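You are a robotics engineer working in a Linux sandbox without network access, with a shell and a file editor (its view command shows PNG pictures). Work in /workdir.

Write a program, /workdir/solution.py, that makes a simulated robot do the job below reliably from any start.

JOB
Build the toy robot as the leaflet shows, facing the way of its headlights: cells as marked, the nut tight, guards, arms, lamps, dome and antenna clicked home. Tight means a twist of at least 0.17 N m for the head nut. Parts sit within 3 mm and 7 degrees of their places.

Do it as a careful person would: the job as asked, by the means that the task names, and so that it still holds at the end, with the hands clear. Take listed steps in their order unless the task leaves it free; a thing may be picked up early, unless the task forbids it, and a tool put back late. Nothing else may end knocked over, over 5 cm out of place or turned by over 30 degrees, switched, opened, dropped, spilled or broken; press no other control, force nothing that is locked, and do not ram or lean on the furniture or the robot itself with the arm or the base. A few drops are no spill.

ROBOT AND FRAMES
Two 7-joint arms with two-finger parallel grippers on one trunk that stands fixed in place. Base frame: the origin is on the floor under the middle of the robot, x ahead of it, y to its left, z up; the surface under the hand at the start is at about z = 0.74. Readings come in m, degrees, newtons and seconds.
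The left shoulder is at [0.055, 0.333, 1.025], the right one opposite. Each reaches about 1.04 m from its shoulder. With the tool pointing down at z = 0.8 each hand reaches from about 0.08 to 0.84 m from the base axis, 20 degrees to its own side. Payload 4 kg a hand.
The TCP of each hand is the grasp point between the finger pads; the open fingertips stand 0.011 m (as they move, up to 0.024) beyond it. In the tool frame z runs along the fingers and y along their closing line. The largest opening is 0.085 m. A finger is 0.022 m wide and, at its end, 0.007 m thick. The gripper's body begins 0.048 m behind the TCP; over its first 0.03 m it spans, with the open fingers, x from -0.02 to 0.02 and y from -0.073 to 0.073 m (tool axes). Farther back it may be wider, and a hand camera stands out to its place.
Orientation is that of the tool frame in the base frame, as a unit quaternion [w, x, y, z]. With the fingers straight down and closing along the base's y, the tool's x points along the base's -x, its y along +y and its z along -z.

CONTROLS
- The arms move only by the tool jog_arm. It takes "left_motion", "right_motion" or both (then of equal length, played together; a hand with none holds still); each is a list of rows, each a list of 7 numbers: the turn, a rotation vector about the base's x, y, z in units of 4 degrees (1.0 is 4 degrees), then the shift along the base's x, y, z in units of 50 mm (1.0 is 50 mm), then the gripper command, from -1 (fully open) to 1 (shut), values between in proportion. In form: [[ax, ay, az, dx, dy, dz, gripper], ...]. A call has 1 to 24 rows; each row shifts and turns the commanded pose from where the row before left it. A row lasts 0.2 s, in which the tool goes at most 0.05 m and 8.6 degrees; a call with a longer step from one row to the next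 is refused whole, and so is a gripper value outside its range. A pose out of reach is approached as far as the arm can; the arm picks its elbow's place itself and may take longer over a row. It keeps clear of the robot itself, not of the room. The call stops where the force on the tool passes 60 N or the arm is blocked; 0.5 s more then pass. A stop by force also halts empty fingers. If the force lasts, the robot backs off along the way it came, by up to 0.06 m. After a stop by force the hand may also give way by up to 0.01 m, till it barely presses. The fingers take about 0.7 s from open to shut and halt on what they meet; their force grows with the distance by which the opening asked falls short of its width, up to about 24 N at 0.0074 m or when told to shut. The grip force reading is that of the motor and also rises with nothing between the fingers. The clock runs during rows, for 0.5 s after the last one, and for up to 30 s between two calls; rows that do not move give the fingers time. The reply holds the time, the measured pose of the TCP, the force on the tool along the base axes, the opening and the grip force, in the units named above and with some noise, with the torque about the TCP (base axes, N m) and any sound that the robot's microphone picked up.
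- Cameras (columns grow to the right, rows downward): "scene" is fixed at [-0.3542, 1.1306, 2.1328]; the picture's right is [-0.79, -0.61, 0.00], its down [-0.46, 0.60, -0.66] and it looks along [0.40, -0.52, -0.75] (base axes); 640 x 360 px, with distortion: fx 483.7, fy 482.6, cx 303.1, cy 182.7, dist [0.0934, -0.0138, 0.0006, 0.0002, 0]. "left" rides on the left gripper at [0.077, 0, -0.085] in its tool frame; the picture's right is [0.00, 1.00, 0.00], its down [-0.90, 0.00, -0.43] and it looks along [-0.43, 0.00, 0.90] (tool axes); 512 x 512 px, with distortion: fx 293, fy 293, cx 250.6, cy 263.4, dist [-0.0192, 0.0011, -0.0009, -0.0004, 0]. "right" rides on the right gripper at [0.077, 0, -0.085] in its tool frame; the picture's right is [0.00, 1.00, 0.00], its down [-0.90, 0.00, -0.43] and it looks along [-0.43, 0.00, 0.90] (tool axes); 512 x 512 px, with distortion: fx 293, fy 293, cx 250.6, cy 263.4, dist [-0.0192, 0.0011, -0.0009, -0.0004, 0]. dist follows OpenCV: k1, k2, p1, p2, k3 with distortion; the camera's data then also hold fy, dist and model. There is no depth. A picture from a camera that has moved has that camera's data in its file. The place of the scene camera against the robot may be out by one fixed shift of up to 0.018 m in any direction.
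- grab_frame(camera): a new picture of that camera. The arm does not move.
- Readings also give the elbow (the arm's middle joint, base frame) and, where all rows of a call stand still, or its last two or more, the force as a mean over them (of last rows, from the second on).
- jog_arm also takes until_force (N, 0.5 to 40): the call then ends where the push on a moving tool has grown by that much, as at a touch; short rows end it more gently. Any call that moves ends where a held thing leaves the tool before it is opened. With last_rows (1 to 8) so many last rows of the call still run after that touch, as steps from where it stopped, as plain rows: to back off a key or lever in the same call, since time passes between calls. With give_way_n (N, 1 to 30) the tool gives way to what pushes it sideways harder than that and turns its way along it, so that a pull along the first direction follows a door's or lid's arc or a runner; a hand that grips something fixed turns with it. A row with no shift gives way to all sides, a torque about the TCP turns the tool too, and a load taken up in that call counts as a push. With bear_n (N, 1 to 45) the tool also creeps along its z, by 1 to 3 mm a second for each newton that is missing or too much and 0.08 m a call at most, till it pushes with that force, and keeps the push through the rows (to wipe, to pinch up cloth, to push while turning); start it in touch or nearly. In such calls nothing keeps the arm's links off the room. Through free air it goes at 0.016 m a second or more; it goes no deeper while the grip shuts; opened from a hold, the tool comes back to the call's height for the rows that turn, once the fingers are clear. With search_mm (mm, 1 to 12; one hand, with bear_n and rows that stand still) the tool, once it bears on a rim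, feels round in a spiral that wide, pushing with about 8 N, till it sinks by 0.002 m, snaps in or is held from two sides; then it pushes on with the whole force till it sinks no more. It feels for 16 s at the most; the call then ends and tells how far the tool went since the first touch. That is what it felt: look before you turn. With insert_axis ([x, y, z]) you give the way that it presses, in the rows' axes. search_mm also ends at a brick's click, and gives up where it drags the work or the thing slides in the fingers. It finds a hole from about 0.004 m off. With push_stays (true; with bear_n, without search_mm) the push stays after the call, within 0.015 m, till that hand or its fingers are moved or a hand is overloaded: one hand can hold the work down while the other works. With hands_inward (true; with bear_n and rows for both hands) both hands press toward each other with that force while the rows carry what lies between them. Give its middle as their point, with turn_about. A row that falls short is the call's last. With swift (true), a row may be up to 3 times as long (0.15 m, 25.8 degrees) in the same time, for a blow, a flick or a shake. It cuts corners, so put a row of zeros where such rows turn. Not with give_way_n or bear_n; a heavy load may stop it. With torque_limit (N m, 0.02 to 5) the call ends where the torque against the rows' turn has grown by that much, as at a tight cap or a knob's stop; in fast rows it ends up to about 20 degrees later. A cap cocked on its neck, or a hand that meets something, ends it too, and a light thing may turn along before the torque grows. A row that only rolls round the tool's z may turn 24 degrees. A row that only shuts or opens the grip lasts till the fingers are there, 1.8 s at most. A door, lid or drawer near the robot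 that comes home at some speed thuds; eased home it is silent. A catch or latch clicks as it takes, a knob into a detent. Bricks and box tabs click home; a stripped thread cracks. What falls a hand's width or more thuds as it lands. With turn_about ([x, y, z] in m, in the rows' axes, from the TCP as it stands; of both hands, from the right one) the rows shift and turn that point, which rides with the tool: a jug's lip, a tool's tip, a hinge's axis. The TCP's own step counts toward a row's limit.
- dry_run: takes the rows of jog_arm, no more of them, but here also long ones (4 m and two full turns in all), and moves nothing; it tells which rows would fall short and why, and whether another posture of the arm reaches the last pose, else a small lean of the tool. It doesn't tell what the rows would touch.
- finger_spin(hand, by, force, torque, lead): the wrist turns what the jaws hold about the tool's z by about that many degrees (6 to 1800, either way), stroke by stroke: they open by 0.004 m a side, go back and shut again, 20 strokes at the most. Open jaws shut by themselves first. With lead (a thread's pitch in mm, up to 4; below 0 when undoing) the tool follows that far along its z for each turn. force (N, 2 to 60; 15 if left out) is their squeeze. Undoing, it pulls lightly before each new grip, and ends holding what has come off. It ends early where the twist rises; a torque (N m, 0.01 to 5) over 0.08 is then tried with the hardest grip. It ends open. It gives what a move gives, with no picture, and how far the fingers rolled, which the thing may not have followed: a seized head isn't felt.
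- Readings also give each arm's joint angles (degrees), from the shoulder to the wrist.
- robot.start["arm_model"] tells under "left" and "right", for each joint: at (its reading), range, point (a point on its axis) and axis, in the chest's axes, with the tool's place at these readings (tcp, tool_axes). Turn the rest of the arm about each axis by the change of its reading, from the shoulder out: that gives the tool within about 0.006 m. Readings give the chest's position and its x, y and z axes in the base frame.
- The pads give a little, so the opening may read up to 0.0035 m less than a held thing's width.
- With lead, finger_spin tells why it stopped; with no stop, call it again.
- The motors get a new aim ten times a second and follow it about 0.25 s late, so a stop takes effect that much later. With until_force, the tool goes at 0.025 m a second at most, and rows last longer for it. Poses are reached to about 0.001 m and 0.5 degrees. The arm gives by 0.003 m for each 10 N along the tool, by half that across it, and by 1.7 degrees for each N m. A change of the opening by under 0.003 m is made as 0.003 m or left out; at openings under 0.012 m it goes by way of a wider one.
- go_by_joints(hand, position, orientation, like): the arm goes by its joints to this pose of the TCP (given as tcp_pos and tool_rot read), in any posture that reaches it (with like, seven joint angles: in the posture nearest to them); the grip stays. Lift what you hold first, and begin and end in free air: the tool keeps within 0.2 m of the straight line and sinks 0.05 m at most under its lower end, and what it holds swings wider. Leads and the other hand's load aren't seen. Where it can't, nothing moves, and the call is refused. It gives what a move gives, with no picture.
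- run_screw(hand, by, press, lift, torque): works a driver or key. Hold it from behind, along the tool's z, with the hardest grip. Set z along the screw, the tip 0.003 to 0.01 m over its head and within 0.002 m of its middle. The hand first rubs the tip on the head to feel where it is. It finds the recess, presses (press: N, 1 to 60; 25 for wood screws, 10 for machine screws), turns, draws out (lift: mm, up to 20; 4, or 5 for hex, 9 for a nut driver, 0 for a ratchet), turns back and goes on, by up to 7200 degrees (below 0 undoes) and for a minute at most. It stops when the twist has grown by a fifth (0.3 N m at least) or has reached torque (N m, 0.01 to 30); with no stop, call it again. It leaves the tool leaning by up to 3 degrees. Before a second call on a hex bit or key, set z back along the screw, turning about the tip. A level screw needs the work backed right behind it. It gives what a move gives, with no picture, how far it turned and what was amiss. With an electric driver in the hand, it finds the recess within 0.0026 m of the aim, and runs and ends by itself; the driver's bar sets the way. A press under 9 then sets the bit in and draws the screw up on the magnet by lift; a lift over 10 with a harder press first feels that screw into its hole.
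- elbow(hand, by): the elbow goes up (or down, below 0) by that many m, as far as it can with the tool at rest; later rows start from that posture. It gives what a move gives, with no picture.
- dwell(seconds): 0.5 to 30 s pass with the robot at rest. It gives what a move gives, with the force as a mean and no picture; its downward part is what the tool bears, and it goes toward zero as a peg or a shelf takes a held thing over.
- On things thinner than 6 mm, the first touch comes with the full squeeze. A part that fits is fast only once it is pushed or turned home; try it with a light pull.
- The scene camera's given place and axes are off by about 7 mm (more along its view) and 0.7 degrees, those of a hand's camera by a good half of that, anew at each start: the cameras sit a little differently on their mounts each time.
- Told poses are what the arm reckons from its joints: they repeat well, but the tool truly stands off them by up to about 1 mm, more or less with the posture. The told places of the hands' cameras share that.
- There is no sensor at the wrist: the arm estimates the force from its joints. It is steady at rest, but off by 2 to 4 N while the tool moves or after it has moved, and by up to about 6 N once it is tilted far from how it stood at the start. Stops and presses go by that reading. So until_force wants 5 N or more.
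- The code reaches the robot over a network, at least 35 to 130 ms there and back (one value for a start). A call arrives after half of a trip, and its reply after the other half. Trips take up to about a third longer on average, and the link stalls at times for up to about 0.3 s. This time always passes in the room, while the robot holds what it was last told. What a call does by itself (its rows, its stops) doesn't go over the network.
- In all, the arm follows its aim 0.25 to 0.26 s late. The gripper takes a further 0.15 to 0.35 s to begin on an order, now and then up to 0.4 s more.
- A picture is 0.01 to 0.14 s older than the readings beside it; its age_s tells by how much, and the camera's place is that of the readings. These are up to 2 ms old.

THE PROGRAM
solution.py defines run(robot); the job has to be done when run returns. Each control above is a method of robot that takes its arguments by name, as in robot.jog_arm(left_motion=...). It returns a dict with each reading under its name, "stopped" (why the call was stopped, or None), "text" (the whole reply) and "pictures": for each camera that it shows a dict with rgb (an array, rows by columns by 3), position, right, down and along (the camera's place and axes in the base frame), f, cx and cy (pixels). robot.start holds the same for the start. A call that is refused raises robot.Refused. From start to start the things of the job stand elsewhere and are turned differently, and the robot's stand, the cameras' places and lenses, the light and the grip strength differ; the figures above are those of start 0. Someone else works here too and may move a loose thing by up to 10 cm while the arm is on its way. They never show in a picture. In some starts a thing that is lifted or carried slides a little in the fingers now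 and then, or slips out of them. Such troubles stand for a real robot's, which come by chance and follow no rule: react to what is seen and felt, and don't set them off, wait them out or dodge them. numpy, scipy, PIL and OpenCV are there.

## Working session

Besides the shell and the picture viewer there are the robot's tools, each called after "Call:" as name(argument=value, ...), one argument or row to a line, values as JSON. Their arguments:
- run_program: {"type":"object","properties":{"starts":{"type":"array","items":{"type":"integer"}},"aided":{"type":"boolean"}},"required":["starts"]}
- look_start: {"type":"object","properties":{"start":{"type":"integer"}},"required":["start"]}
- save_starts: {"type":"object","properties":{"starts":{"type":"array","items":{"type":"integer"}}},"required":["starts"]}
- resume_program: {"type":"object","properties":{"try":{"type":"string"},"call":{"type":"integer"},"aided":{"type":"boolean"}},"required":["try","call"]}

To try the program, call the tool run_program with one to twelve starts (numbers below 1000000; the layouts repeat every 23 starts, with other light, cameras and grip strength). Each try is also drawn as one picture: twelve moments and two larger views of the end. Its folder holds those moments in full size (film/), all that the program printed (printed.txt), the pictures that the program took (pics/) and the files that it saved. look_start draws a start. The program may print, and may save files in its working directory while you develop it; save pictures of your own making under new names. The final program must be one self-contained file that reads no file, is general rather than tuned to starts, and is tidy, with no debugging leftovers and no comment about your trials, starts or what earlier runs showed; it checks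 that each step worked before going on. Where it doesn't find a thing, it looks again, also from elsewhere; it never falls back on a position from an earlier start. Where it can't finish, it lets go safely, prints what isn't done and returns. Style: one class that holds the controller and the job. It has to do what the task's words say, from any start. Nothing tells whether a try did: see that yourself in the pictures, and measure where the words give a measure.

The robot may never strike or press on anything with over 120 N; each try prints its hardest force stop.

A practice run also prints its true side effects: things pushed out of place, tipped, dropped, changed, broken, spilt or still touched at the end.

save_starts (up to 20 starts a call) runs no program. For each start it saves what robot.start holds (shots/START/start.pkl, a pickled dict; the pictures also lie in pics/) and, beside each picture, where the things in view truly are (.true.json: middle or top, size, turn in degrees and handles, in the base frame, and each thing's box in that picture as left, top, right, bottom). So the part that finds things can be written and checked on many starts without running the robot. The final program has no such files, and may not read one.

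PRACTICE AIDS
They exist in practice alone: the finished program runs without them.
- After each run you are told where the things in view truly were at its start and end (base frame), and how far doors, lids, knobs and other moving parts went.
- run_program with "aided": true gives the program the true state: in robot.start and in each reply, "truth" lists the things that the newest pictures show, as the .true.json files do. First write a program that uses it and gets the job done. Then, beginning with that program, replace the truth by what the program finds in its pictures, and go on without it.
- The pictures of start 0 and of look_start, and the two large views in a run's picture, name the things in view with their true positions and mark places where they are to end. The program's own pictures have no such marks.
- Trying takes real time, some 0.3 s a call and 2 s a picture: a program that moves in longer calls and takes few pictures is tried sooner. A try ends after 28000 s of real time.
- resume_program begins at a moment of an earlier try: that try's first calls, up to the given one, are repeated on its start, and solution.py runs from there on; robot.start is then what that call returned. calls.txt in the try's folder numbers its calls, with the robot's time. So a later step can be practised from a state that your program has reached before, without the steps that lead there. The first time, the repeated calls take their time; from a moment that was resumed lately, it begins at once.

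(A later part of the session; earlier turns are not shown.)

```bash
cd /workdir; cat src/j_job.py
```

```text
# ---------------------------------------------------------------- the controller and the job

SURVEY = [("left", (0.45, 0.52), 100), ("right", (0.45, -0.26), -90), ("right", (0.45, -0.02), -90), ("left", (0.45, 0.27), 90)]
SECOND_SURVEY = [("left", (0.36, 0.38), 180), ("left", (0.62, 0.38), -60), ("right", (0.36, -0.12), 180), ("right", (0.62, -0.14), 60)]
PECKS = np.array([(0, 0, 0), (0, 0, 0), (1, 0, 1), (-1, 0, -1), (0, 1, -1), (0, -1, 1), (1, 1, 0), (-1, -1, 0), (1, -1, 0),
                  (-1, 1, 0)]) * (0.9 * MM, 0.9 * MM, 0.015)
PUSHES = (24, 32, 40)
NUT_PITCH, NUT_TORQUE = 1.0, 0.25
TRIES = 12


@functools.lru_cache(8)
def finger_mesh(tenths):
    return mesh(finger_pieces(tenths * 0.1 * MM), 20)


class ToyBuilder:
    """Finds the parts with the hand cameras and fits them in the leaflet's order, checking each one.

    A setback raises RuntimeError; the step is then taken up again from what is seen."""

    def __init__(self, robot):
        self.robot, self.state, self.setbacks = robot, robot.start, (RuntimeError, ValueError, robot.Refused)
        self.orders = dict.fromkeys(HANDS, -1.0)
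        self.mounts = dict.fromkeys(HANDS, MOUNT)
        self.biases = {hand: np.zeros(3) for hand in HANDS}
        self.misreadings = {hand: [] for hand in HANDS}
        self.whites = dict.fromkeys(HANDS, np.full(3, 128.0))
        self.mat, self.leaflet, self.barred = shift(0.48, 0.06, MAT_TOP), [], []
        self.parts = [Record(kind=kind, T=None, last=None, home=None, plain=False, shunned=[], views=[], fast=False)
                      for kind in KINDS.values() for _ in range(kind.count)]
        self.toy, self.held, self.clicked = {"base": self.parts[0]}, None, False

    # ------------------------------------------------------------ moving

    def call(self, control, **arguments):
        """Works a control; tells whether it ran to its end."""
        self.state = getattr(self.robot, control)(**arguments)
        self.clicked |= any(sound in self.state["text"].partition("heard:")[2] for sound in ("snap", "click"))
        if self.held and self.width(self.held.hand) < 0.5 * self.held.width:
            part, self.held = self.held, None
            part.T, part.last = None, (self.tool(part.hand) @ inverse(part.hold))[:3, 3]
            raise RuntimeError("the %s slipped out of the fingers" % part.kind.name)
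        stopped = self.state["stopped"]
        if stopped and self.held and control != "dwell":
            self.call("dwell", seconds=0.5)
        return not stopped

    def reading(self, hand):
        w, *xyz = self.state[hand + "_tool_rot"]
        return pose(self.state[hand + "_tcp_pos"], Rotation.from_quat([*xyz, w]).as_matrix())

    def tool(self, hand):
        return shift(self.biases[hand] + np.mean(self.misreadings[hand], axis=0)) @ self.reading(hand)

    def joints(self, hand):
        return np.array(self.state[hand + "_joint angles"], float)

    def width(self, hand):
        return self.state[hand + "_grip_width"]

    def play(self, hand, steps, **options):
        """Plays steps (a shift and a rotation vector each) as rows; tells whether nothing stopped the hand."""
        rows = []
        for step in np.reshape(steps, (-1, 6)):
            count = 1 + int(max(np.linalg.norm(step[:3]) / 0.049, np.degrees(np.linalg.norm(step[3:])) / 8.5))
            rows += [[*np.degrees(step[3:]) / 4 / count, *step[:3] / 0.05 / count, self.orders[hand]]] * count
        return all(self.call("jog_arm", **{hand + "_motion": rows[k:k + 24]}, **options) for k in range(0, len(rows), 24))

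    def jog(self, hand, poses):
        return self.play(hand, list(map(offset, poses, [self.tool(hand), *poses])))

    def glide(self, hand, goal, stride=0.01):
        return self.jog(hand, between(self.tool(hand), goal, stride))

    def creep(self, hand, goal, stride=0.005, force=8):
        """A straight, slow move that ends at a touch."""
        count = 1 + int(max(np.divide(apart(goal, self.tool(hand)), (stride, 4))))
        return self.play(hand, [offset(goal, self.tool(hand)) / count] * count, until_force=force)

    def settle(self, hand, goal):
        """Takes out what the arm is still off its goal."""
        for _ in range(3):
            if np.any(np.greater(apart(goal, self.tool(hand)), (0.3 * MM, 0.3))):
                self.glide(hand, goal, 0.005)

    def push(self, hand, force, wobble=0.0):
        """Bears down on what is under the hand, circling a little if that brings no click."""
        self.play(hand, np.zeros((10, 6)), bear_n=force, insert_axis=[0, 0, -1])
        if wobble and not self.clicked:
            ring = np.r_[np.zeros((1, 2)), circle(wobble, 8), np.zeros((1, 2))]
            self.play(hand, np.c_[np.diff(ring, axis=0), np.zeros((9, 4))], bear_n=force, insert_axis=[0, 0, -1])

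    def order(self, hand, opening):
        self.orders[hand] = float(np.clip(1 - 2 * opening / 0.085, -1, 1))

    def grip(self, hand, opening):
        self.order(hand, opening)
        self.play(hand, np.zeros(6))

    def back_off(self, hand, distance):
        """Draws the open fingers off what is between them, as far as the arm reaches well."""
        ways = [backed_off(self.tool(hand), share * distance) for share in (1, 0.8, 0.6, 0.4)]
        self.glide(hand, ways[np.argmax(np.r_[postures(hand, ways[:-1])[:, 3] > 14, True])], 0.008)

    def raise_elbow(self, hand):
        if abs(swivel(hand, self.joints(hand))) > 12:
            self.call("elbow", hand=hand, by=0.3)

    def untangle(self, hand, room, loads):
        """Takes a hand out into the open and up, and from there its arm into the usual posture, by its joints."""
        for _, tool in exits(room, hand, self.tool(hand), *loads[:2])[:1]:
            self.glide(hand, tool, 0.014)
        self.glide(hand, shift(max(1.09 - self.tool(hand)[2, 3], 0) * UP) @ self.tool(hand), 0.02)
        if self.tool(hand)[2, 3] > 1.0:
            goal = pose((0.42, 0.07 + 0.22 * SIDE[hand], 1.15), downward(180))
            with contextlib.suppress(self.robot.Refused):
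                self.call("go_by_joints", hand=hand, position=goal[:3, 3].tolist(), like=postures(hand, goal)[0].tolist(),
                          orientation=np.roll(Rotation.from_matrix(goal[:3, :3]).as_quat(), 1).tolist())

    def travel(self, hand, goal, opening=0.085):
        """Goes to a pose in free air, round what stands between; tells whether it got there. An empty hand takes on
        the opening on its way."""
        self.raise_elbow(hand)
        holding = self.held and self.held.hand == hand
        widths = self.width(hand), self.width(hand) if holding else opening
        loads = [hand_points(widths[0]), hand_points(*widths), hand_points(widths[1])]
        if holding:
            loads = [np.r_[points, moved(inverse(self.held.hold), self.held.kind.shape.cloud[::7])] for points in loads]
        room, astray = self.room(self.held, parked=False), np.abs(self.joints(hand) - postures(hand, self.tool(hand))).max()
        plan = lambda: route(room, hand, self.joints(hand), self.tool(hand), goal, loads)
        legs = None if astray > 120 else plan()
        if not legs and astray > 25:
            self.untangle(hand, room, loads)
            legs = plan()
        for k, leg in enumerate(legs or ()):
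            if k == 1 and not holding:
                self.order(hand, opening)
            if k > 1:
                self.raise_elbow(hand)
            if apart(leg[-1], self.tool(hand))[0] > 0.5 * MM or len(leg) > 1 or k == 1:
                if not self.jog(hand, leg) or apart(leg[-1], self.tool(hand))[0] > 0.02:
                    return False
        return bool(legs) and np.all(np.less(apart(goal, self.tool(hand)), (8 * MM, 5)))

    def parked(self, hand):
        return apart(self.tool(hand), PARKS[hand])[0] < 0.01

    def park(self, hand):
        return any(self.parked(hand) or self.travel(hand, PARKS[hand]) for _ in range(3))

    def reach(self, hand, goal, opening=0.085):
        """Parks the other hand and takes this one to a pose from which it sets to work."""
        if not (self.park(OTHER[hand]) and self.travel(hand, relaxed(hand, goal), opening)):
            self.barred.append((hand, goal[:2, 3]))
            raise RuntimeError("the %s hand found no way" % hand)

    # ------------------------------------------------------------ seeing

    def bodies(self, *but):
        parts = [part for part in self.parts if part.T is not None and not any(part is other for other in but)]
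        return self.leaflet + [(STANDS, self.mat)] + [(part.kind.shape, part.T) for part in parts]

    def loose(self, kind):
        return [p for p in self.parts if p.kind is kind and not any(p is other for other in self.toy.values())]

    def room(self, *but, parked=True):
        joints = {hand: postures(hand, PARKS[hand]) if parked else self.joints(hand) for hand in HANDS}
        floor = MAT_TOP + (0.27 if self.toy["base"].T is None else 0.06)
        return room_round(self.mat, self.bodies(*but), joints, floor, self.barred)

    def view_of(self, hand, picture):
        matrix = np.array([[picture["f"], 0, picture["cx"]], [0, picture["fy"], picture["cy"]], [0, 0, 1]])
        warp = cv2.initUndistortRectifyMap(matrix, np.array(picture["dist"]), None, matrix, picture["rgb"].shape[1::-1], cv2.CV_32FC1)
        axes = Rotation.from_matrix(np.transpose([picture[k] for k in ("right", "down", "along")])).as_matrix()
        told = pose(picture["position"], axes) @ inverse(MOUNT)
        self.misreadings[hand].append(told[:3, 3] - self.reading(hand)[:3, 3])
        tool = shift(self.biases[hand]) @ told
        view = Record(image=cv2.remap(picture["rgb"], *warp, cv2.INTER_CUBIC, borderMode=cv2.BORDER_REPLICATE),
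                      focal=matrix.diagonal()[:2], centre=matrix[:2, 2], hand=hand, told=told, tool=tool,
                      camera=tool @ self.mounts[hand], fingers=finger_mesh(round(self.width(hand) / MM * 10)),
                      white=self.whites[hand], slack=0.4 * MM, play=np.zeros(7))
        view.tones = colour_index(view, view.image).astype(np.int32)
        return view

    def look(self, hand):
        self.call("dwell", seconds=0.5)
        return self.view_of(hand, self.robot.grab_frame(camera=hand)["pictures"][hand])

    def look_at(self, point, distance, directions, hands=HANDS):
        """A list with a view of the point, along one of the directions if possible; empty if no hand gets there."""
        room = self.room()
        options = [(cost + 0.5 * (not self.parked(OTHER[hand])), hand, tool)
                   for hand in hands for tool, cost in zip(*viewpoints(room, hand, point, distance, directions))]
        for cost, hand, tool in sorted(options, key=lambda option: option[0])[:4]:
            if np.isfinite(cost) and self.park(OTHER[hand]) and self.travel(hand, tool):
                return [self.look(hand)]
        return []

    def look_round(self, places):
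        """Views of the bench from above."""
        views = []
        for hand, (x, y), yaw in places:
            if abs(y - self.tool(OTHER[hand])[1, 3]) < 0.35:
                self.park(OTHER[hand])
            if self.travel(hand, pose((x, y, 1.06), downward(yaw))):
                views.append(self.look(hand))
        return views

    def whiten(self, views):
        for hand in HANDS:
            self.whites[hand] = whiteness([view for view in views if view.hand == hand])
        for view in views:
            view.white = self.whites[view.hand]
            view.tones = colour_index(view, view.image).astype(np.int32)

    def survey(self):
        """Calibrates the cameras and finds the mat, the leaflet and all the parts."""
        views = [self.view_of(hand, self.state["pictures"][hand]) for hand in HANDS] + self.look_round(SURVEY)
        self.whiten(views)
        self.mounts, self.biases = calibrate(views, [], (28, 20, 12, 6, 3))
        self.mat = find_mat(views).T
        self.leaflet = list(itertools.product((LEAFLET, LEAFLET_FOOT), [find_leaflet(views, self.mat).T]))
        base = self.toy["base"]
        if not self.find(base, views, SIDES[:1]) and not self.find(base, views + self.look_round(SECOND_SURVEY), SIDES[:1]):
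            raise RuntimeError("the base was not found")
        for hand, yaw, descent in (("left", 60, 72), ("left", 5, 55), ("right", -5, 55), ("right", -60, 72)):
            views += self.look_at(moved(base.T, (0, 0, 0.05)), 0.34, slope(yaw, descent), [hand])
        self.whiten(views)
        mark = Record(shape=base.kind.shape, T=levelled(base.T), prior=certainty((0.02, 0.02, 1e-4), (0.02, 0.02, 5)))
        self.mounts, self.biases = calibrate(views, [mark], (8, 6, 4, 3, 2, 1.5))
        base.T, base.views = mark.T, views
        self.mat = fit(MAT, self.mat, certainty((0.01, 0.01, 1e-4), (0.02, 0.02, 2)), views, self.bodies(), (3, 2)).T
        missing = [part for part in self.parts[1:] if not self.find(part, views, part.kind.common)]
        if missing:
            views = views + self.look_round(SECOND_SURVEY)
        for part in missing:
            self.find(part, views, part.kind.sides)
        base.plain = twin_proof(base.kind, base.T, views, self.bodies(base)) > 2
        self.study(base)

    def find(self, part, views, sides):
        """Searches views for a part; gives the merit of the find, or zero."""
        found = search(part.kind, views, self.bodies(part), self.mat, sides)
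        part.T, part.plain, part.views = found.T if found.merit > 0.55 else None, found.lead > 1, views
        return found.merit * (part.T is not None)

    def recover(self, part):
        """Looks for a lost part: round the place where it was last, all over the bench, then behind the toy."""
        near = lambda point, yaws: sum((self.look_at(np.r_[point[:2], MAT_TOP], 0.33, slope(yaw, 66)) for yaw in yaws), [])
        views, foot = [], self.toy["base"].T[:3, 3]
        spots = [home[:3, 3] for home in stand_of(part.kind, self.mat)] if part.last is None else [part.last]
        for more in (lambda: sum((near(spot, (-70, 70)) for spot in spots), []), lambda: self.look_round(SURVEY),
                     lambda: self.look_round(SECOND_SURVEY), lambda: near(foot + (0.09, 0, 0), (-110, 110))):
            views = views + more()
            if views and self.find(part, views, part.kind.sides) > 0.8:
                break
        if part.T is None:
            raise RuntimeError("the %s was not found" % part.kind.name)

    def inspect(self, part, view):
        """Refines a loose part's pose with a close view; earlier views count as long as that one bears them out."""
        kind, others = part.kind, self.bodies(part)
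        middle = moved(part.T, kind.shape.middle)
        views = [view] + sorted(part.views, key=lambda old: np.linalg.norm(old.camera[:3, 3] - middle))[:5]
        for old in views[1:]:
            old.slack = 1.5 * MM
        mark_free(views, others, self.mat)
        found = borne = identify(kind, middle, [view], others, self.mat, kind.sides, [part.T])
< truncated lines 272-419 >
...r_[moved(goal, shape.middle)[:2], MAT_TOP]), []
        self.inspect(part, self.look(hand))

    def put_aside(self):
        """Frees the hand: its part goes back into its stand, or onto a free place of the mat."""
        part, room = self.held, self.room(self.held)
        choices = [landings(part.kind, SIDES, free_spot(room), lambda rest: 0.0), [(part.home[None], 0.0)]]
        for goals, fines in itertools.chain(*choices[::-1 if part.kind.name in HOMES else 1]):
            costs = station_costs(room, goals @ part.hold, part.width, openings(part.width)[1], 0.03)[HANDS.index(part.hand)] + fines
            if np.isfinite(costs.min()):
                return self.set_down(goals[np.argmin(costs)])
        raise RuntimeError("there is no place for the %s" % part.kind.name)

    def drag(self, part):
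        """Draws a part that the fingers can't get round a little way into the open, under their shut tips."""
        points = moved(part.T, part.kind.shape.cloud)
        top = points[np.argmax(points[:, 2] - 0.1 * np.linalg.norm((points - points.mean(0))[:, :2], axis=1))]
        plan, way = best_press(self.room(), shift(top)), way_out(self.room(part), self.mat, points)
        if np.isfinite(plan.cost):
            self.reach(plan.hand, shift(0.03 * UP) @ plan.tool, 0.0)
            self.creep(plan.hand, shift(-4 * MM * UP) @ plan.tool, 0.003)
            self.play(plan.hand, [np.r_[way / 7, 0, 0, 0]] * 7, bear_n=7, insert_axis=[0, 0, -1])
            self.glide(plan.hand, shift(0.04 * UP) @ self.tool(plan.hand), 0.006)
            part.T, part.last = None, top + way

    def best_fitting(self, step, part, room, T):
        """The best move from T to a step's seat; a panel that lies flat goes to the other hand, for an onward move."""
        direct = lambda T, hands: best_move(part, room, T, *seats(step, self.toy[step.parent].T), step.depth + 5 * MM, True, hands)
        if step.label != "panel" or T[2, 2] > 0.9:
            return direct(T, HANDS)
        moves = [best_move(part, room, T, meetings(taker), np.zeros(2), 0, False, [OTHER[taker]]) for taker in HANDS]
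        for move, taker in zip(moves, HANDS):
            if np.isfinite(move.cost):
                move.onward = direct(move.goal, [taker])
                move.cost = (move.cost + move.onward.cost) / 2
        return min(moves, key=lambda move: move.cost)

    def hand_over(self, move):
        """Passes the panel to the other hand, which first reads from its face which edge is its top; gives that hand's move."""
        part, giver, onward = self.held, move.hand, move.onward
        self.reach(giver, move.goal @ aligning(onward.hold[:3, 2], -UP) @ part.hold)
        self.regard_held(self.look(giver))
        if not self.travel(onward.hand, part.T @ onward.hold @ shift(-0.13 * UP), onward.opening):
            raise RuntimeError("the hands found no way to meet")
        view = self.look(onward.hand)
        fits = [judged(part.kind.shape, T, certainty(0.002, 2), [view], []) for T in part.T @ PANEL_TURNS]
        best = np.argmax([found.score for found in fits])
        if lead_of(fits[best], fits[:1]) > 1.5:
            part.hold = inverse(PANEL_TURNS[best]) @ part.hold
            raise RuntimeError("the panel is held by the wrong end")
        self.grasp(part, onward)
        self.grip(giver, move.opening)
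        self.glide(giver, self.tool(giver) @ shift(-0.12 * UP))
        return onward

    def fetch(self, step):
        """Takes a part for a step, by way of the mat if it can't go on the toy as it lies; gives the move."""
        for _ in range(4):
            plans = []
            for part in self.loose(step.kind):
                if part.T is None:
                    self.recover(part)
                self.study(part)
                plans.append((self.best_fitting(step, part, self.room(part), part.T), part))
            move, part = min(plans, key=lambda plan: plan[0].cost)
            detour, room = Record(cost=np.inf), self.room(part)
            if move.cost > 6.5:
                onward = lambda T: self.best_fitting(step, part, room, T).cost
                detour = best_stopover(part, room, free_spot(self.room()), side_of(step.seat), move.cost, onward)
            if np.isfinite(detour.cost):
                self.take(part, detour)
                part.shunned = []
                self.set_down(detour.goal)
            elif np.isfinite(move.cost):
                self.take(part, move)
                return self.hand_over(move) if hasattr(move, "onward") else move
            else:
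                self.drag(part)
                break
        raise RuntimeError("no hand can fit the %s as it lies" % step.label)

    def over(self, step, height, peck=(0, 0, 0)):
        """The tool pose that has the held part at a height over its seat, a peck (x, y, yaw) aside."""
        parent = self.toy[step.parent].T
        return nudged(parent @ self.held.seat, np.r_[parent[:3, :3] @ (*peck[:2], height), 0, 0, peck[2]]) @ self.held.hold

    def height(self, step):
        """How high the held part is over its seat."""
        return ((self.tool(self.held.hand) - self.over(step, 0)) @ inverse(self.held.hold))[2, 3]

    def aim_at(self, step, move):
        """Notes in which of its alike poses, and from how high, the held part is to go into its seat."""
        part, parent = self.held, self.toy[step.parent].T
        part.seat, part.planned = nearest_alike(step.kind, step.seat, inverse(parent) @ move.goal), move.hold
        part.drop = step.drops[np.argmin(np.abs(step.drops - (move.goal - parent @ step.seat)[2, 3]))]

    def align(self, step, doubt=False):
        """Measures the held part and the toy in one picture, and makes sure that the hand still has room at the seat."""
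        part, view = self.held, self.look(self.held.hand)
        self.regard_held(view, doubt)
        self.track(view, self.toy[step.parent])
        if np.any(np.greater(apart(part.hold, part.planned), (3 * MM, 4))):
            drops = step.drops[step.drops >= part.drop]
            tools = np.array([self.over(step, drop + 2 * MM) for drop in drops])
            drops = drops[np.isfinite(crowding(self.room(part), [(hand_points(part.width), (np.inf,))], tools))]
            if not len(drops):
                raise RuntimeError("the %s has shifted too far in the fingers" % part.kind.name)
            part.drop = drops[0]

    def lower(self, step, peck):
        """Lowers the held part till it is in its seat or meets something. An arm swings in the fingers instead of
        pushing back, so its entry is seen, not felt."""
        hand, drop = self.held.hand, self.held.drop
        floor, probe = drop or -1.5 * MM, (3.5 if step.swings else 6) * MM
        entered = max(min(self.height(step) - 2 * MM, step.depth) - probe, floor)
        for stage, (target, stride, force) in enumerate(((entered, 0.002, 6), (drop + 4 * MM, 0.005, 12), (floor, 0.002, 8))):
            if target < self.height(step) - 0.3 * MM:
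                self.creep(hand, self.over(step, target, peck), stride, force)
            if step.swings and stage == 0:
                self.align(step, doubt=True)
            if self.height(step) > target + 1.8 * MM:
                return

    def insert(self, step):
        """Lowers the held part into its seat, feeling round for the way if it meets a rim."""
        hand, height = self.held.hand, step.depth
        self.align(step)
        if step.gate.any():
            self.glide(hand, self.over(step, height + 5 * MM, step.gate))
        for peck in PECKS:
            self.settle(hand, self.over(step, height + 3 * MM))
            self.align(step)
            self.settle(hand, self.over(step, height + 2 * MM, peck))
            self.lower(step, peck)
            if self.height(step) < self.held.drop + step.proud:
                return
            height = self.height(step) if self.height(step) < step.depth - 8 * MM else step.depth
        raise RuntimeError("the %s did not go in" % step.label)

    def withdraw(self, step):
        """Draws the held part off its seat."""
        rise = step.depth + 5 * MM - self.height(step)
        if rise > 0:
            self.glide(self.held.hand, shift(rise * UP) @ self.tool(self.held.hand), 0.006)
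            aside = self.toy[step.parent].T[:3, :3] @ step.gate
            self.glide(self.held.hand, shift(aside + 5 * MM * UP) @ self.tool(self.held.hand))

    def tighten(self, step):
        """Starts the held nut on its thread and spins it till it is tight, with the finger tips kept off the head."""
        part, hand, lowest = self.held, self.held.hand, self.over(step, 3.5 * MM)[2, 3]
        strokes = int(np.clip((160 - SIDE[hand] * self.joints(hand)[6]) / 8, 1, 24))
        self.play(hand, [(0, 0, 0, 0, 0, -np.radians(8))] * strokes, bear_n=5, insert_axis=[0, 0, -1], torque_limit=0.15)
        self.held = None
        for _ in range(6):
            self.call("finger_spin", hand=hand, by=720, lead=NUT_PITCH, torque=NUT_TORQUE, force=20)
            part.fast = "torque asked" in str(self.state["stopped"])
            if part.fast or self.width(hand) < 0.8 * part.width:
                break
            if self.tool(hand)[2, 3] < lowest:
                self.order(hand, self.width(hand))
                self.glide(hand, shift((lowest - self.tool(hand)[2, 3]) * UP) @ self.tool(hand))
        self.held = part

    def press(self, step, part):
        """Presses on a part with the shut fingers till it clicks, or has slid home; gives a list with a view of it."""
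        parent, seen, rise = self.toy[step.parent], part.T, step.depth + 6 * MM
        part.T = nearest_alike(step.kind, parent.T @ step.seat, seen)
        plan, part.T = best_press(self.room(), part.T @ shift(step.top * UP)), seen
        if np.isinf(plan.cost):
            return []
        hand, on_parent, self.clicked = plan.hand, inverse(parent.T) @ plan.tool, False
        self.reach(hand, shift((rise + 0.02) * UP) @ plan.tool, 0.0)
        self.track(self.look(hand), parent)
        tool = parent.T @ on_parent
        over = lambda: self.tool(hand)[2, 3] - tool[2, 3]
        done = lambda: self.clicked if step.click else over() < 3 * MM
        self.settle(hand, shift(rise * UP) @ tool)
        self.creep(hand, shift(-2 * MM * UP) @ tool, 0.003)
        for force in PUSHES if step.click else (14,):
            if not done() and over() > -4 * MM:
                self.push(hand, force, 0.7 * MM)
        part.fast = done()
        self.glide(hand, shift(0.04 * UP) @ tool)
        return [self.look(hand)]

    def retake(self, step, part):
        """Takes a part that sits askew off the toy again; gives the move that puts it back."""
        move = self.best_fitting(step, part, self.room(part), part.T)
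        if np.isinf(move.cost):
            raise RuntimeError("no hand can take the %s again" % step.label)
        part.T = move.start
        self.reach(move.hand, backed_off(move.start @ move.hold, 0.055), move.opening)
        self.grasp(part, move)
        del self.toy[step.label]
        if step.label == "nut":
            self.held = None
            self.call("finger_spin", hand=move.hand, by=-1800, lead=-NUT_PITCH, force=25)
            self.grip(move.hand, 0)
            self.held = part
        self.aim_at(step, move)
        self.withdraw(step)
        return move

    def place(self, step, move):
        """Fits the held part and lets go of it; gives a list with a view of it."""
        part, hand = self.held, self.held.hand
        self.aim_at(step, move)
        part.shunned = [*part.shunned, (hand, move.goal @ move.hold)]
        hover = lambda: self.over(step, step.depth + HOVER + np.linalg.norm(step.gate), 2 * step.gate)
        self.park(OTHER[hand])
        if len(self.toy) == 1 and self.travel(hand, relaxed(hand, shift(0.18 * UP) @ hover())):
            self.track(self.look(hand), self.toy["base"])  # the bare base is a loose thing, and may have been moved
        self.reach(hand, hover())
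        try:
            self.insert(step)
            for k, force in enumerate(PUSHES[:2] if step.click and not step.swings else ()):
                if not self.clicked:
                    self.push(hand, force, 0.7 * MM * k)
        except RuntimeError:
            if self.held:
                self.withdraw(step)
            else:
                self.toy[step.label], part.T, part.fast = part, self.toy[step.parent].T @ part.seat, self.clicked and step.click
            raise
        part.fast = self.clicked and step.click
        if step.label == "nut":
            self.tighten(step)
        self.toy[step.label] = part
        self.let_go()
        return [self.look(hand)]

    def mount(self, step):
        """One go at a step, from whatever the last one left; tells whether its part is now seen to be home."""
        if self.held:
            self.put_aside()
        views = [] if step.label in self.toy else self.place(step, self.fetch(step))
        part = self.toy[step.label]
        seated = self.check(step, part, views)
        for _ in range(2):
            if step.top and not (part.fast if step.click else seated):
                seated = self.check(step, part, self.press(step, part))
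        if part.fast if step.click else seated and (part.fast or step.label != "nut"):
            return True
        self.place(step, self.retake(step, part))
        return False

    def persist(self, step):
        """Works at a step till it is done; tells whether it is."""
        self.barred = []
        for _ in range(TRIES):
            try:
                if self.mount(step):
                    return True
            except self.setbacks as setback:
                print("%s: %s" % (step.label, setback))
        return False

    def clear_away(self):
        """Sets down what is held and takes both hands away from the toy."""
        for _ in range(2):
            if self.held:
                with contextlib.suppress(*self.setbacks):
                    self.put_aside()
        if self.held:
            with contextlib.suppress(*self.setbacks):
                self.creep(self.held.hand, shift(-0.35 * UP) @ self.tool(self.held.hand))
                self.let_go()
        for hand in HANDS * 2:
            self.park(hand)

    def build(self):
        """Does the job; gives the labels of the steps that are not done."""
        remaining = list(STEPS)
        try:
            self.survey()
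            for again in (True, False):
                while remaining and self.persist(remaining[0]):
                    del remaining[0]
                if remaining:
                    break
                remaining = self.review() if again else []
        except self.setbacks as setback:
            print(setback)
        self.clear_away()
        return [step.label for step in remaining]


def run(robot):
    remaining = ToyBuilder(robot).build()
    print("Not done: " + ", ".join(remaining) if remaining else "The toy robot is built.")
```

```bash
cd /workdir; sed -n 268,422p src/j_job.py
```

```text
        for old in views[1:]:
            old.slack = 1.5 * MM
        mark_free(views, others, self.mat)
        found = borne = identify(kind, middle, [view], others, self.mat, kind.sides, [part.T])
        if part.views:
            joint = identify(kind, middle, views, others, self.mat, kind.sides, [part.T, found.T])
            rival = judged(kind.shape, joint.T, joint.information, [view], others, (2, 1.5))
            found, borne, views = (joint, rival, views) if lead_of(found, [rival]) < 1.5 else (found, found, [view])
        if borne.merit < (0.5 if borne.score > 0 else 0.7):
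            part.T, part.last = None, middle
            raise RuntimeError("the %s is not where it was" % kind.name)
        part.plain = found.lead > 1 or part.plain and len(views) > 1 and difference(kind, found.T, part.T) < 30
        if kind.name == "panel" and found.T[2, 0] < -0.7:  # its back doesn't show which edge is its top
            found.T, part.plain = min(found.T @ PANEL_TURNS, key=lambda T: apart(T, part.T)[1]), found.merit > 0.9
        part.T, part.views = nearest_alike(kind, found.T, part.T), views

    def study(self, part):
        """Looks at a loose part from more sides until it is plain which way it lies."""
        shape = part.kind.shape
        axis = part.T[:3, 0 if abs(part.T[2, 2]) > 0.7 else 2]
        for turns in (0, 90, 45) if part.kind.name in TWINS else (90, 0):
            if not part.plain:
                sights = [slope(bearing(axis) + turns + back, 50) for back in (0, 180)]
                for view in self.look_at(moved(part.T, shape.middle), 0.2 + shape.radius, sights):
                    self.inspect(part, view)

    def track(self, view, parent):
        """Brings the toy's pose, and that of one of its parts, into line with a view."""
        base, parts = self.toy["base"], list(self.toy.values())
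        before, others, view.slack = base.T, self.bodies(*parts), 0.05 * MM
        whole = joined([(p.kind.shape, inverse(before) @ p.T) for p in parts])
        found = judged(whole, levelled(before), certainty((0.002, 0.002, 0.0007), (0.15, 0.15, 0.5)), [view], others, (6, 3, 2, 1.5))
        if found.merit < 0.7:
            loose = certainty((0.006, 0.006, 0.0007), (0.15, 0.15, 4))
            other = max((judged(whole, levelled(before), loose, [view], others, (10, 6, 3, 2, 1.5), nudged(before, np.r_[xy, 0, 0, 0, yaw]))
                         for xy in circle(4 * MM, 4) for yaw in (-0.04, 0.04)), key=lambda found: found.score)
            found = other if lead_of(other, [found]) > 2 else found
        lost = found.merit < 0.35 and found.seen > 100
        if lost:
            self.glide(view.hand, shift(max(1.12 - view.tool[2, 3], 0) * UP) @ self.tool(view.hand))
            found = search(Record(**{**vars(base.kind), "shape": whole}), self.look_round(SURVEY), others, self.mat, SIDES[:1])
        if not lost or found.merit > 0.5:
            for part in parts:
                part.T = found.T @ inverse(before) @ part.T
        if lost:
            raise RuntimeError("the toy is not where it was")
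        if parent is not base:
            found = fit(parent.kind.shape, parent.T, certainty(0.0005, (0.4, 0.4, 1.5)), [view], self.bodies(parent), (3, 2, 1.5))
            if found.match > 0.3:
                parent.T = found.T

    def regard_held(self, view, doubt=False):
        """Measures how the part sits in the fingers; in doubt, it may have swung."""
        part, view.slack = self.held, 0.05 * MM
        found = in_fingers(part.kind.shape, part.hold, part.width, view, self.bodies(part), doubt)
        part.T = found.T if found.merit > 0.4 else view.tool @ inverse(part.hold)
        part.hold = inverse(part.T) @ view.tool
        if found.merit <= 0.4 and found.seen > 60:
            raise RuntimeError("the %s is not seen in the fingers" % part.kind.name)

    def measure(self, step, views):
        """Where the views show the part of a step, at or over its seat."""
        part = self.toy[step.label]
        seat = nearest_alike(step.kind, self.toy[step.parent].T @ step.seat, part.T)
        return on_seat(step.kind.shape, seat, step.depth, (3 + 1.5 * part.fast) * MM, views, self.bodies(part))

    def check(self, step, part, views):
        """Measures a part that was let go on the toy, with more looks if need be; tells whether it sits in its seat."""
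        seat, found = self.toy[step.parent].T @ step.seat, Record(merit=0)
        for yaw in (None, 50, -50):
            if yaw is not None:
                middle = moved(seat, step.kind.shape.middle)
                inward = (self.toy["base"].T[:3, 3] - middle)[:2]
                views = views + self.look_at(middle, 0.23, slope(yaw + bearing(inward) * (np.linalg.norm(inward) > 0.01), 45))
            if views:
                self.track(views[-1], self.toy[step.parent])
                found = self.measure(step, views)
                if found.merit > 0.6 and found.evidence > 40 and (found.lead > 1 or step.click and found.home):
                    break
        if found.merit < 0.4:
            del self.toy[step.label]
            part.T, part.last = None, seat[:3, 3]
            raise RuntimeError("the %s is not on the toy" % step.label)
        seat = nearest_alike(step.kind, self.toy[step.parent].T @ step.seat, part.T)
        part.T = fit(step.kind.shape, seat, certainty(0.0006, (0.5, 0.5, 2)), views, self.bodies(part), (3, 2, 1.5)).T if found.home else found.T
        return found.home and (found.lead > 1 or part.fast or not step.top)

    def review(self):
        """Looks the toy over; gives the steps whose outer parts are seen to be off their seats."""
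        views, doubtful = [], []
        for yaw in (70, -70):
            for view in self.look_at(moved(self.toy["base"].T, (0, 0, 0.16)), 0.27, slope(yaw, 50)):
                self.track(view, self.toy["base"])
                views.append(view)
        for step in STEPS:
            if step.click or step.parent != "base":
                found = self.measure(step, views)
                if found.evidence > 40 and (found.merit < 0.4 or found.lead > 1.5 and not found.home):
                    doubtful.append(step)
        return doubtful

    # ------------------------------------------------------------ handling

    def grasp(self, part, move):
        """Goes down on a part and shuts the fingers on it."""
        hand, tool = move.hand, part.T @ move.hold
        self.glide(hand, backed_off(tool, 0.045))
        self.creep(hand, tool)
        if apart(self.tool(hand), tool)[0] < 2.5 * MM:
            self.settle(hand, tool)
            self.grip(hand, 0)
            if -4 * MM < self.width(hand) - move.width < 3 * MM:
                part.hold, part.hand, part.width, part.fast = move.hold, hand, self.width(hand), False
                self.held, self.clicked = part, False
                return
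            self.grip(hand, move.opening)
        self.back_off(hand, 0.055)
        part.views = []
        raise RuntimeError("the fingers missed the %s" % part.kind.name)

    def take(self, part, move):
        """Picks a loose part up as planned."""
        hand, tool = move.hand, move.start @ move.hold
        part.T = move.start
        part.shunned.append((hand, tool))
        self.reach(hand, backed_off(tool, 0.055), move.opening)
        self.inspect(part, self.look(hand))
        if np.any(np.greater(apart(part.T, move.start), (5 * MM, 7))):
            part.shunned.pop()
            raise RuntimeError("the %s lies otherwise than planned" % part.kind.name)
        self.grasp(part, move)
        if part.home is None or part.kind.name not in HOMES:
            part.home = part.T
        self.glide(hand, shift(0.025 * UP) @ self.tool(hand), 0.006)

    def let_go(self):
        part, self.held = self.held, None
        part.T = self.tool(part.hand) @ inverse(part.hold)
        self.grip(part.hand, openings(part.width + 0.3 * MM)[1])
        self.back_off(part.hand, 0.045)

    def set_down(self, goal):
        """Leaves the held part on the mat."""
        part, hand, shape = self.held, self.held.hand, self.held.kind.shape
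        self.reach(hand, shift(0.03 * UP) @ goal @ part.hold)
        with contextlib.suppress(RuntimeError):
            self.regard_held(self.look(hand))
        self.settle(hand, shift(0.02 * UP) @ goal @ part.hold)
        self.creep(hand, goal @ part.hold)
        self.let_go()
        upright = aligning(goal[:3, :3] @ side_of(goal)[2, :3], UP) @ goal
        part.T, part.views = standing(shape, upright, np.r_[moved(goal, shape.middle)[:2], MAT_TOP]), []
        self.inspect(part, self.look(hand))

    def put_aside(self):
```

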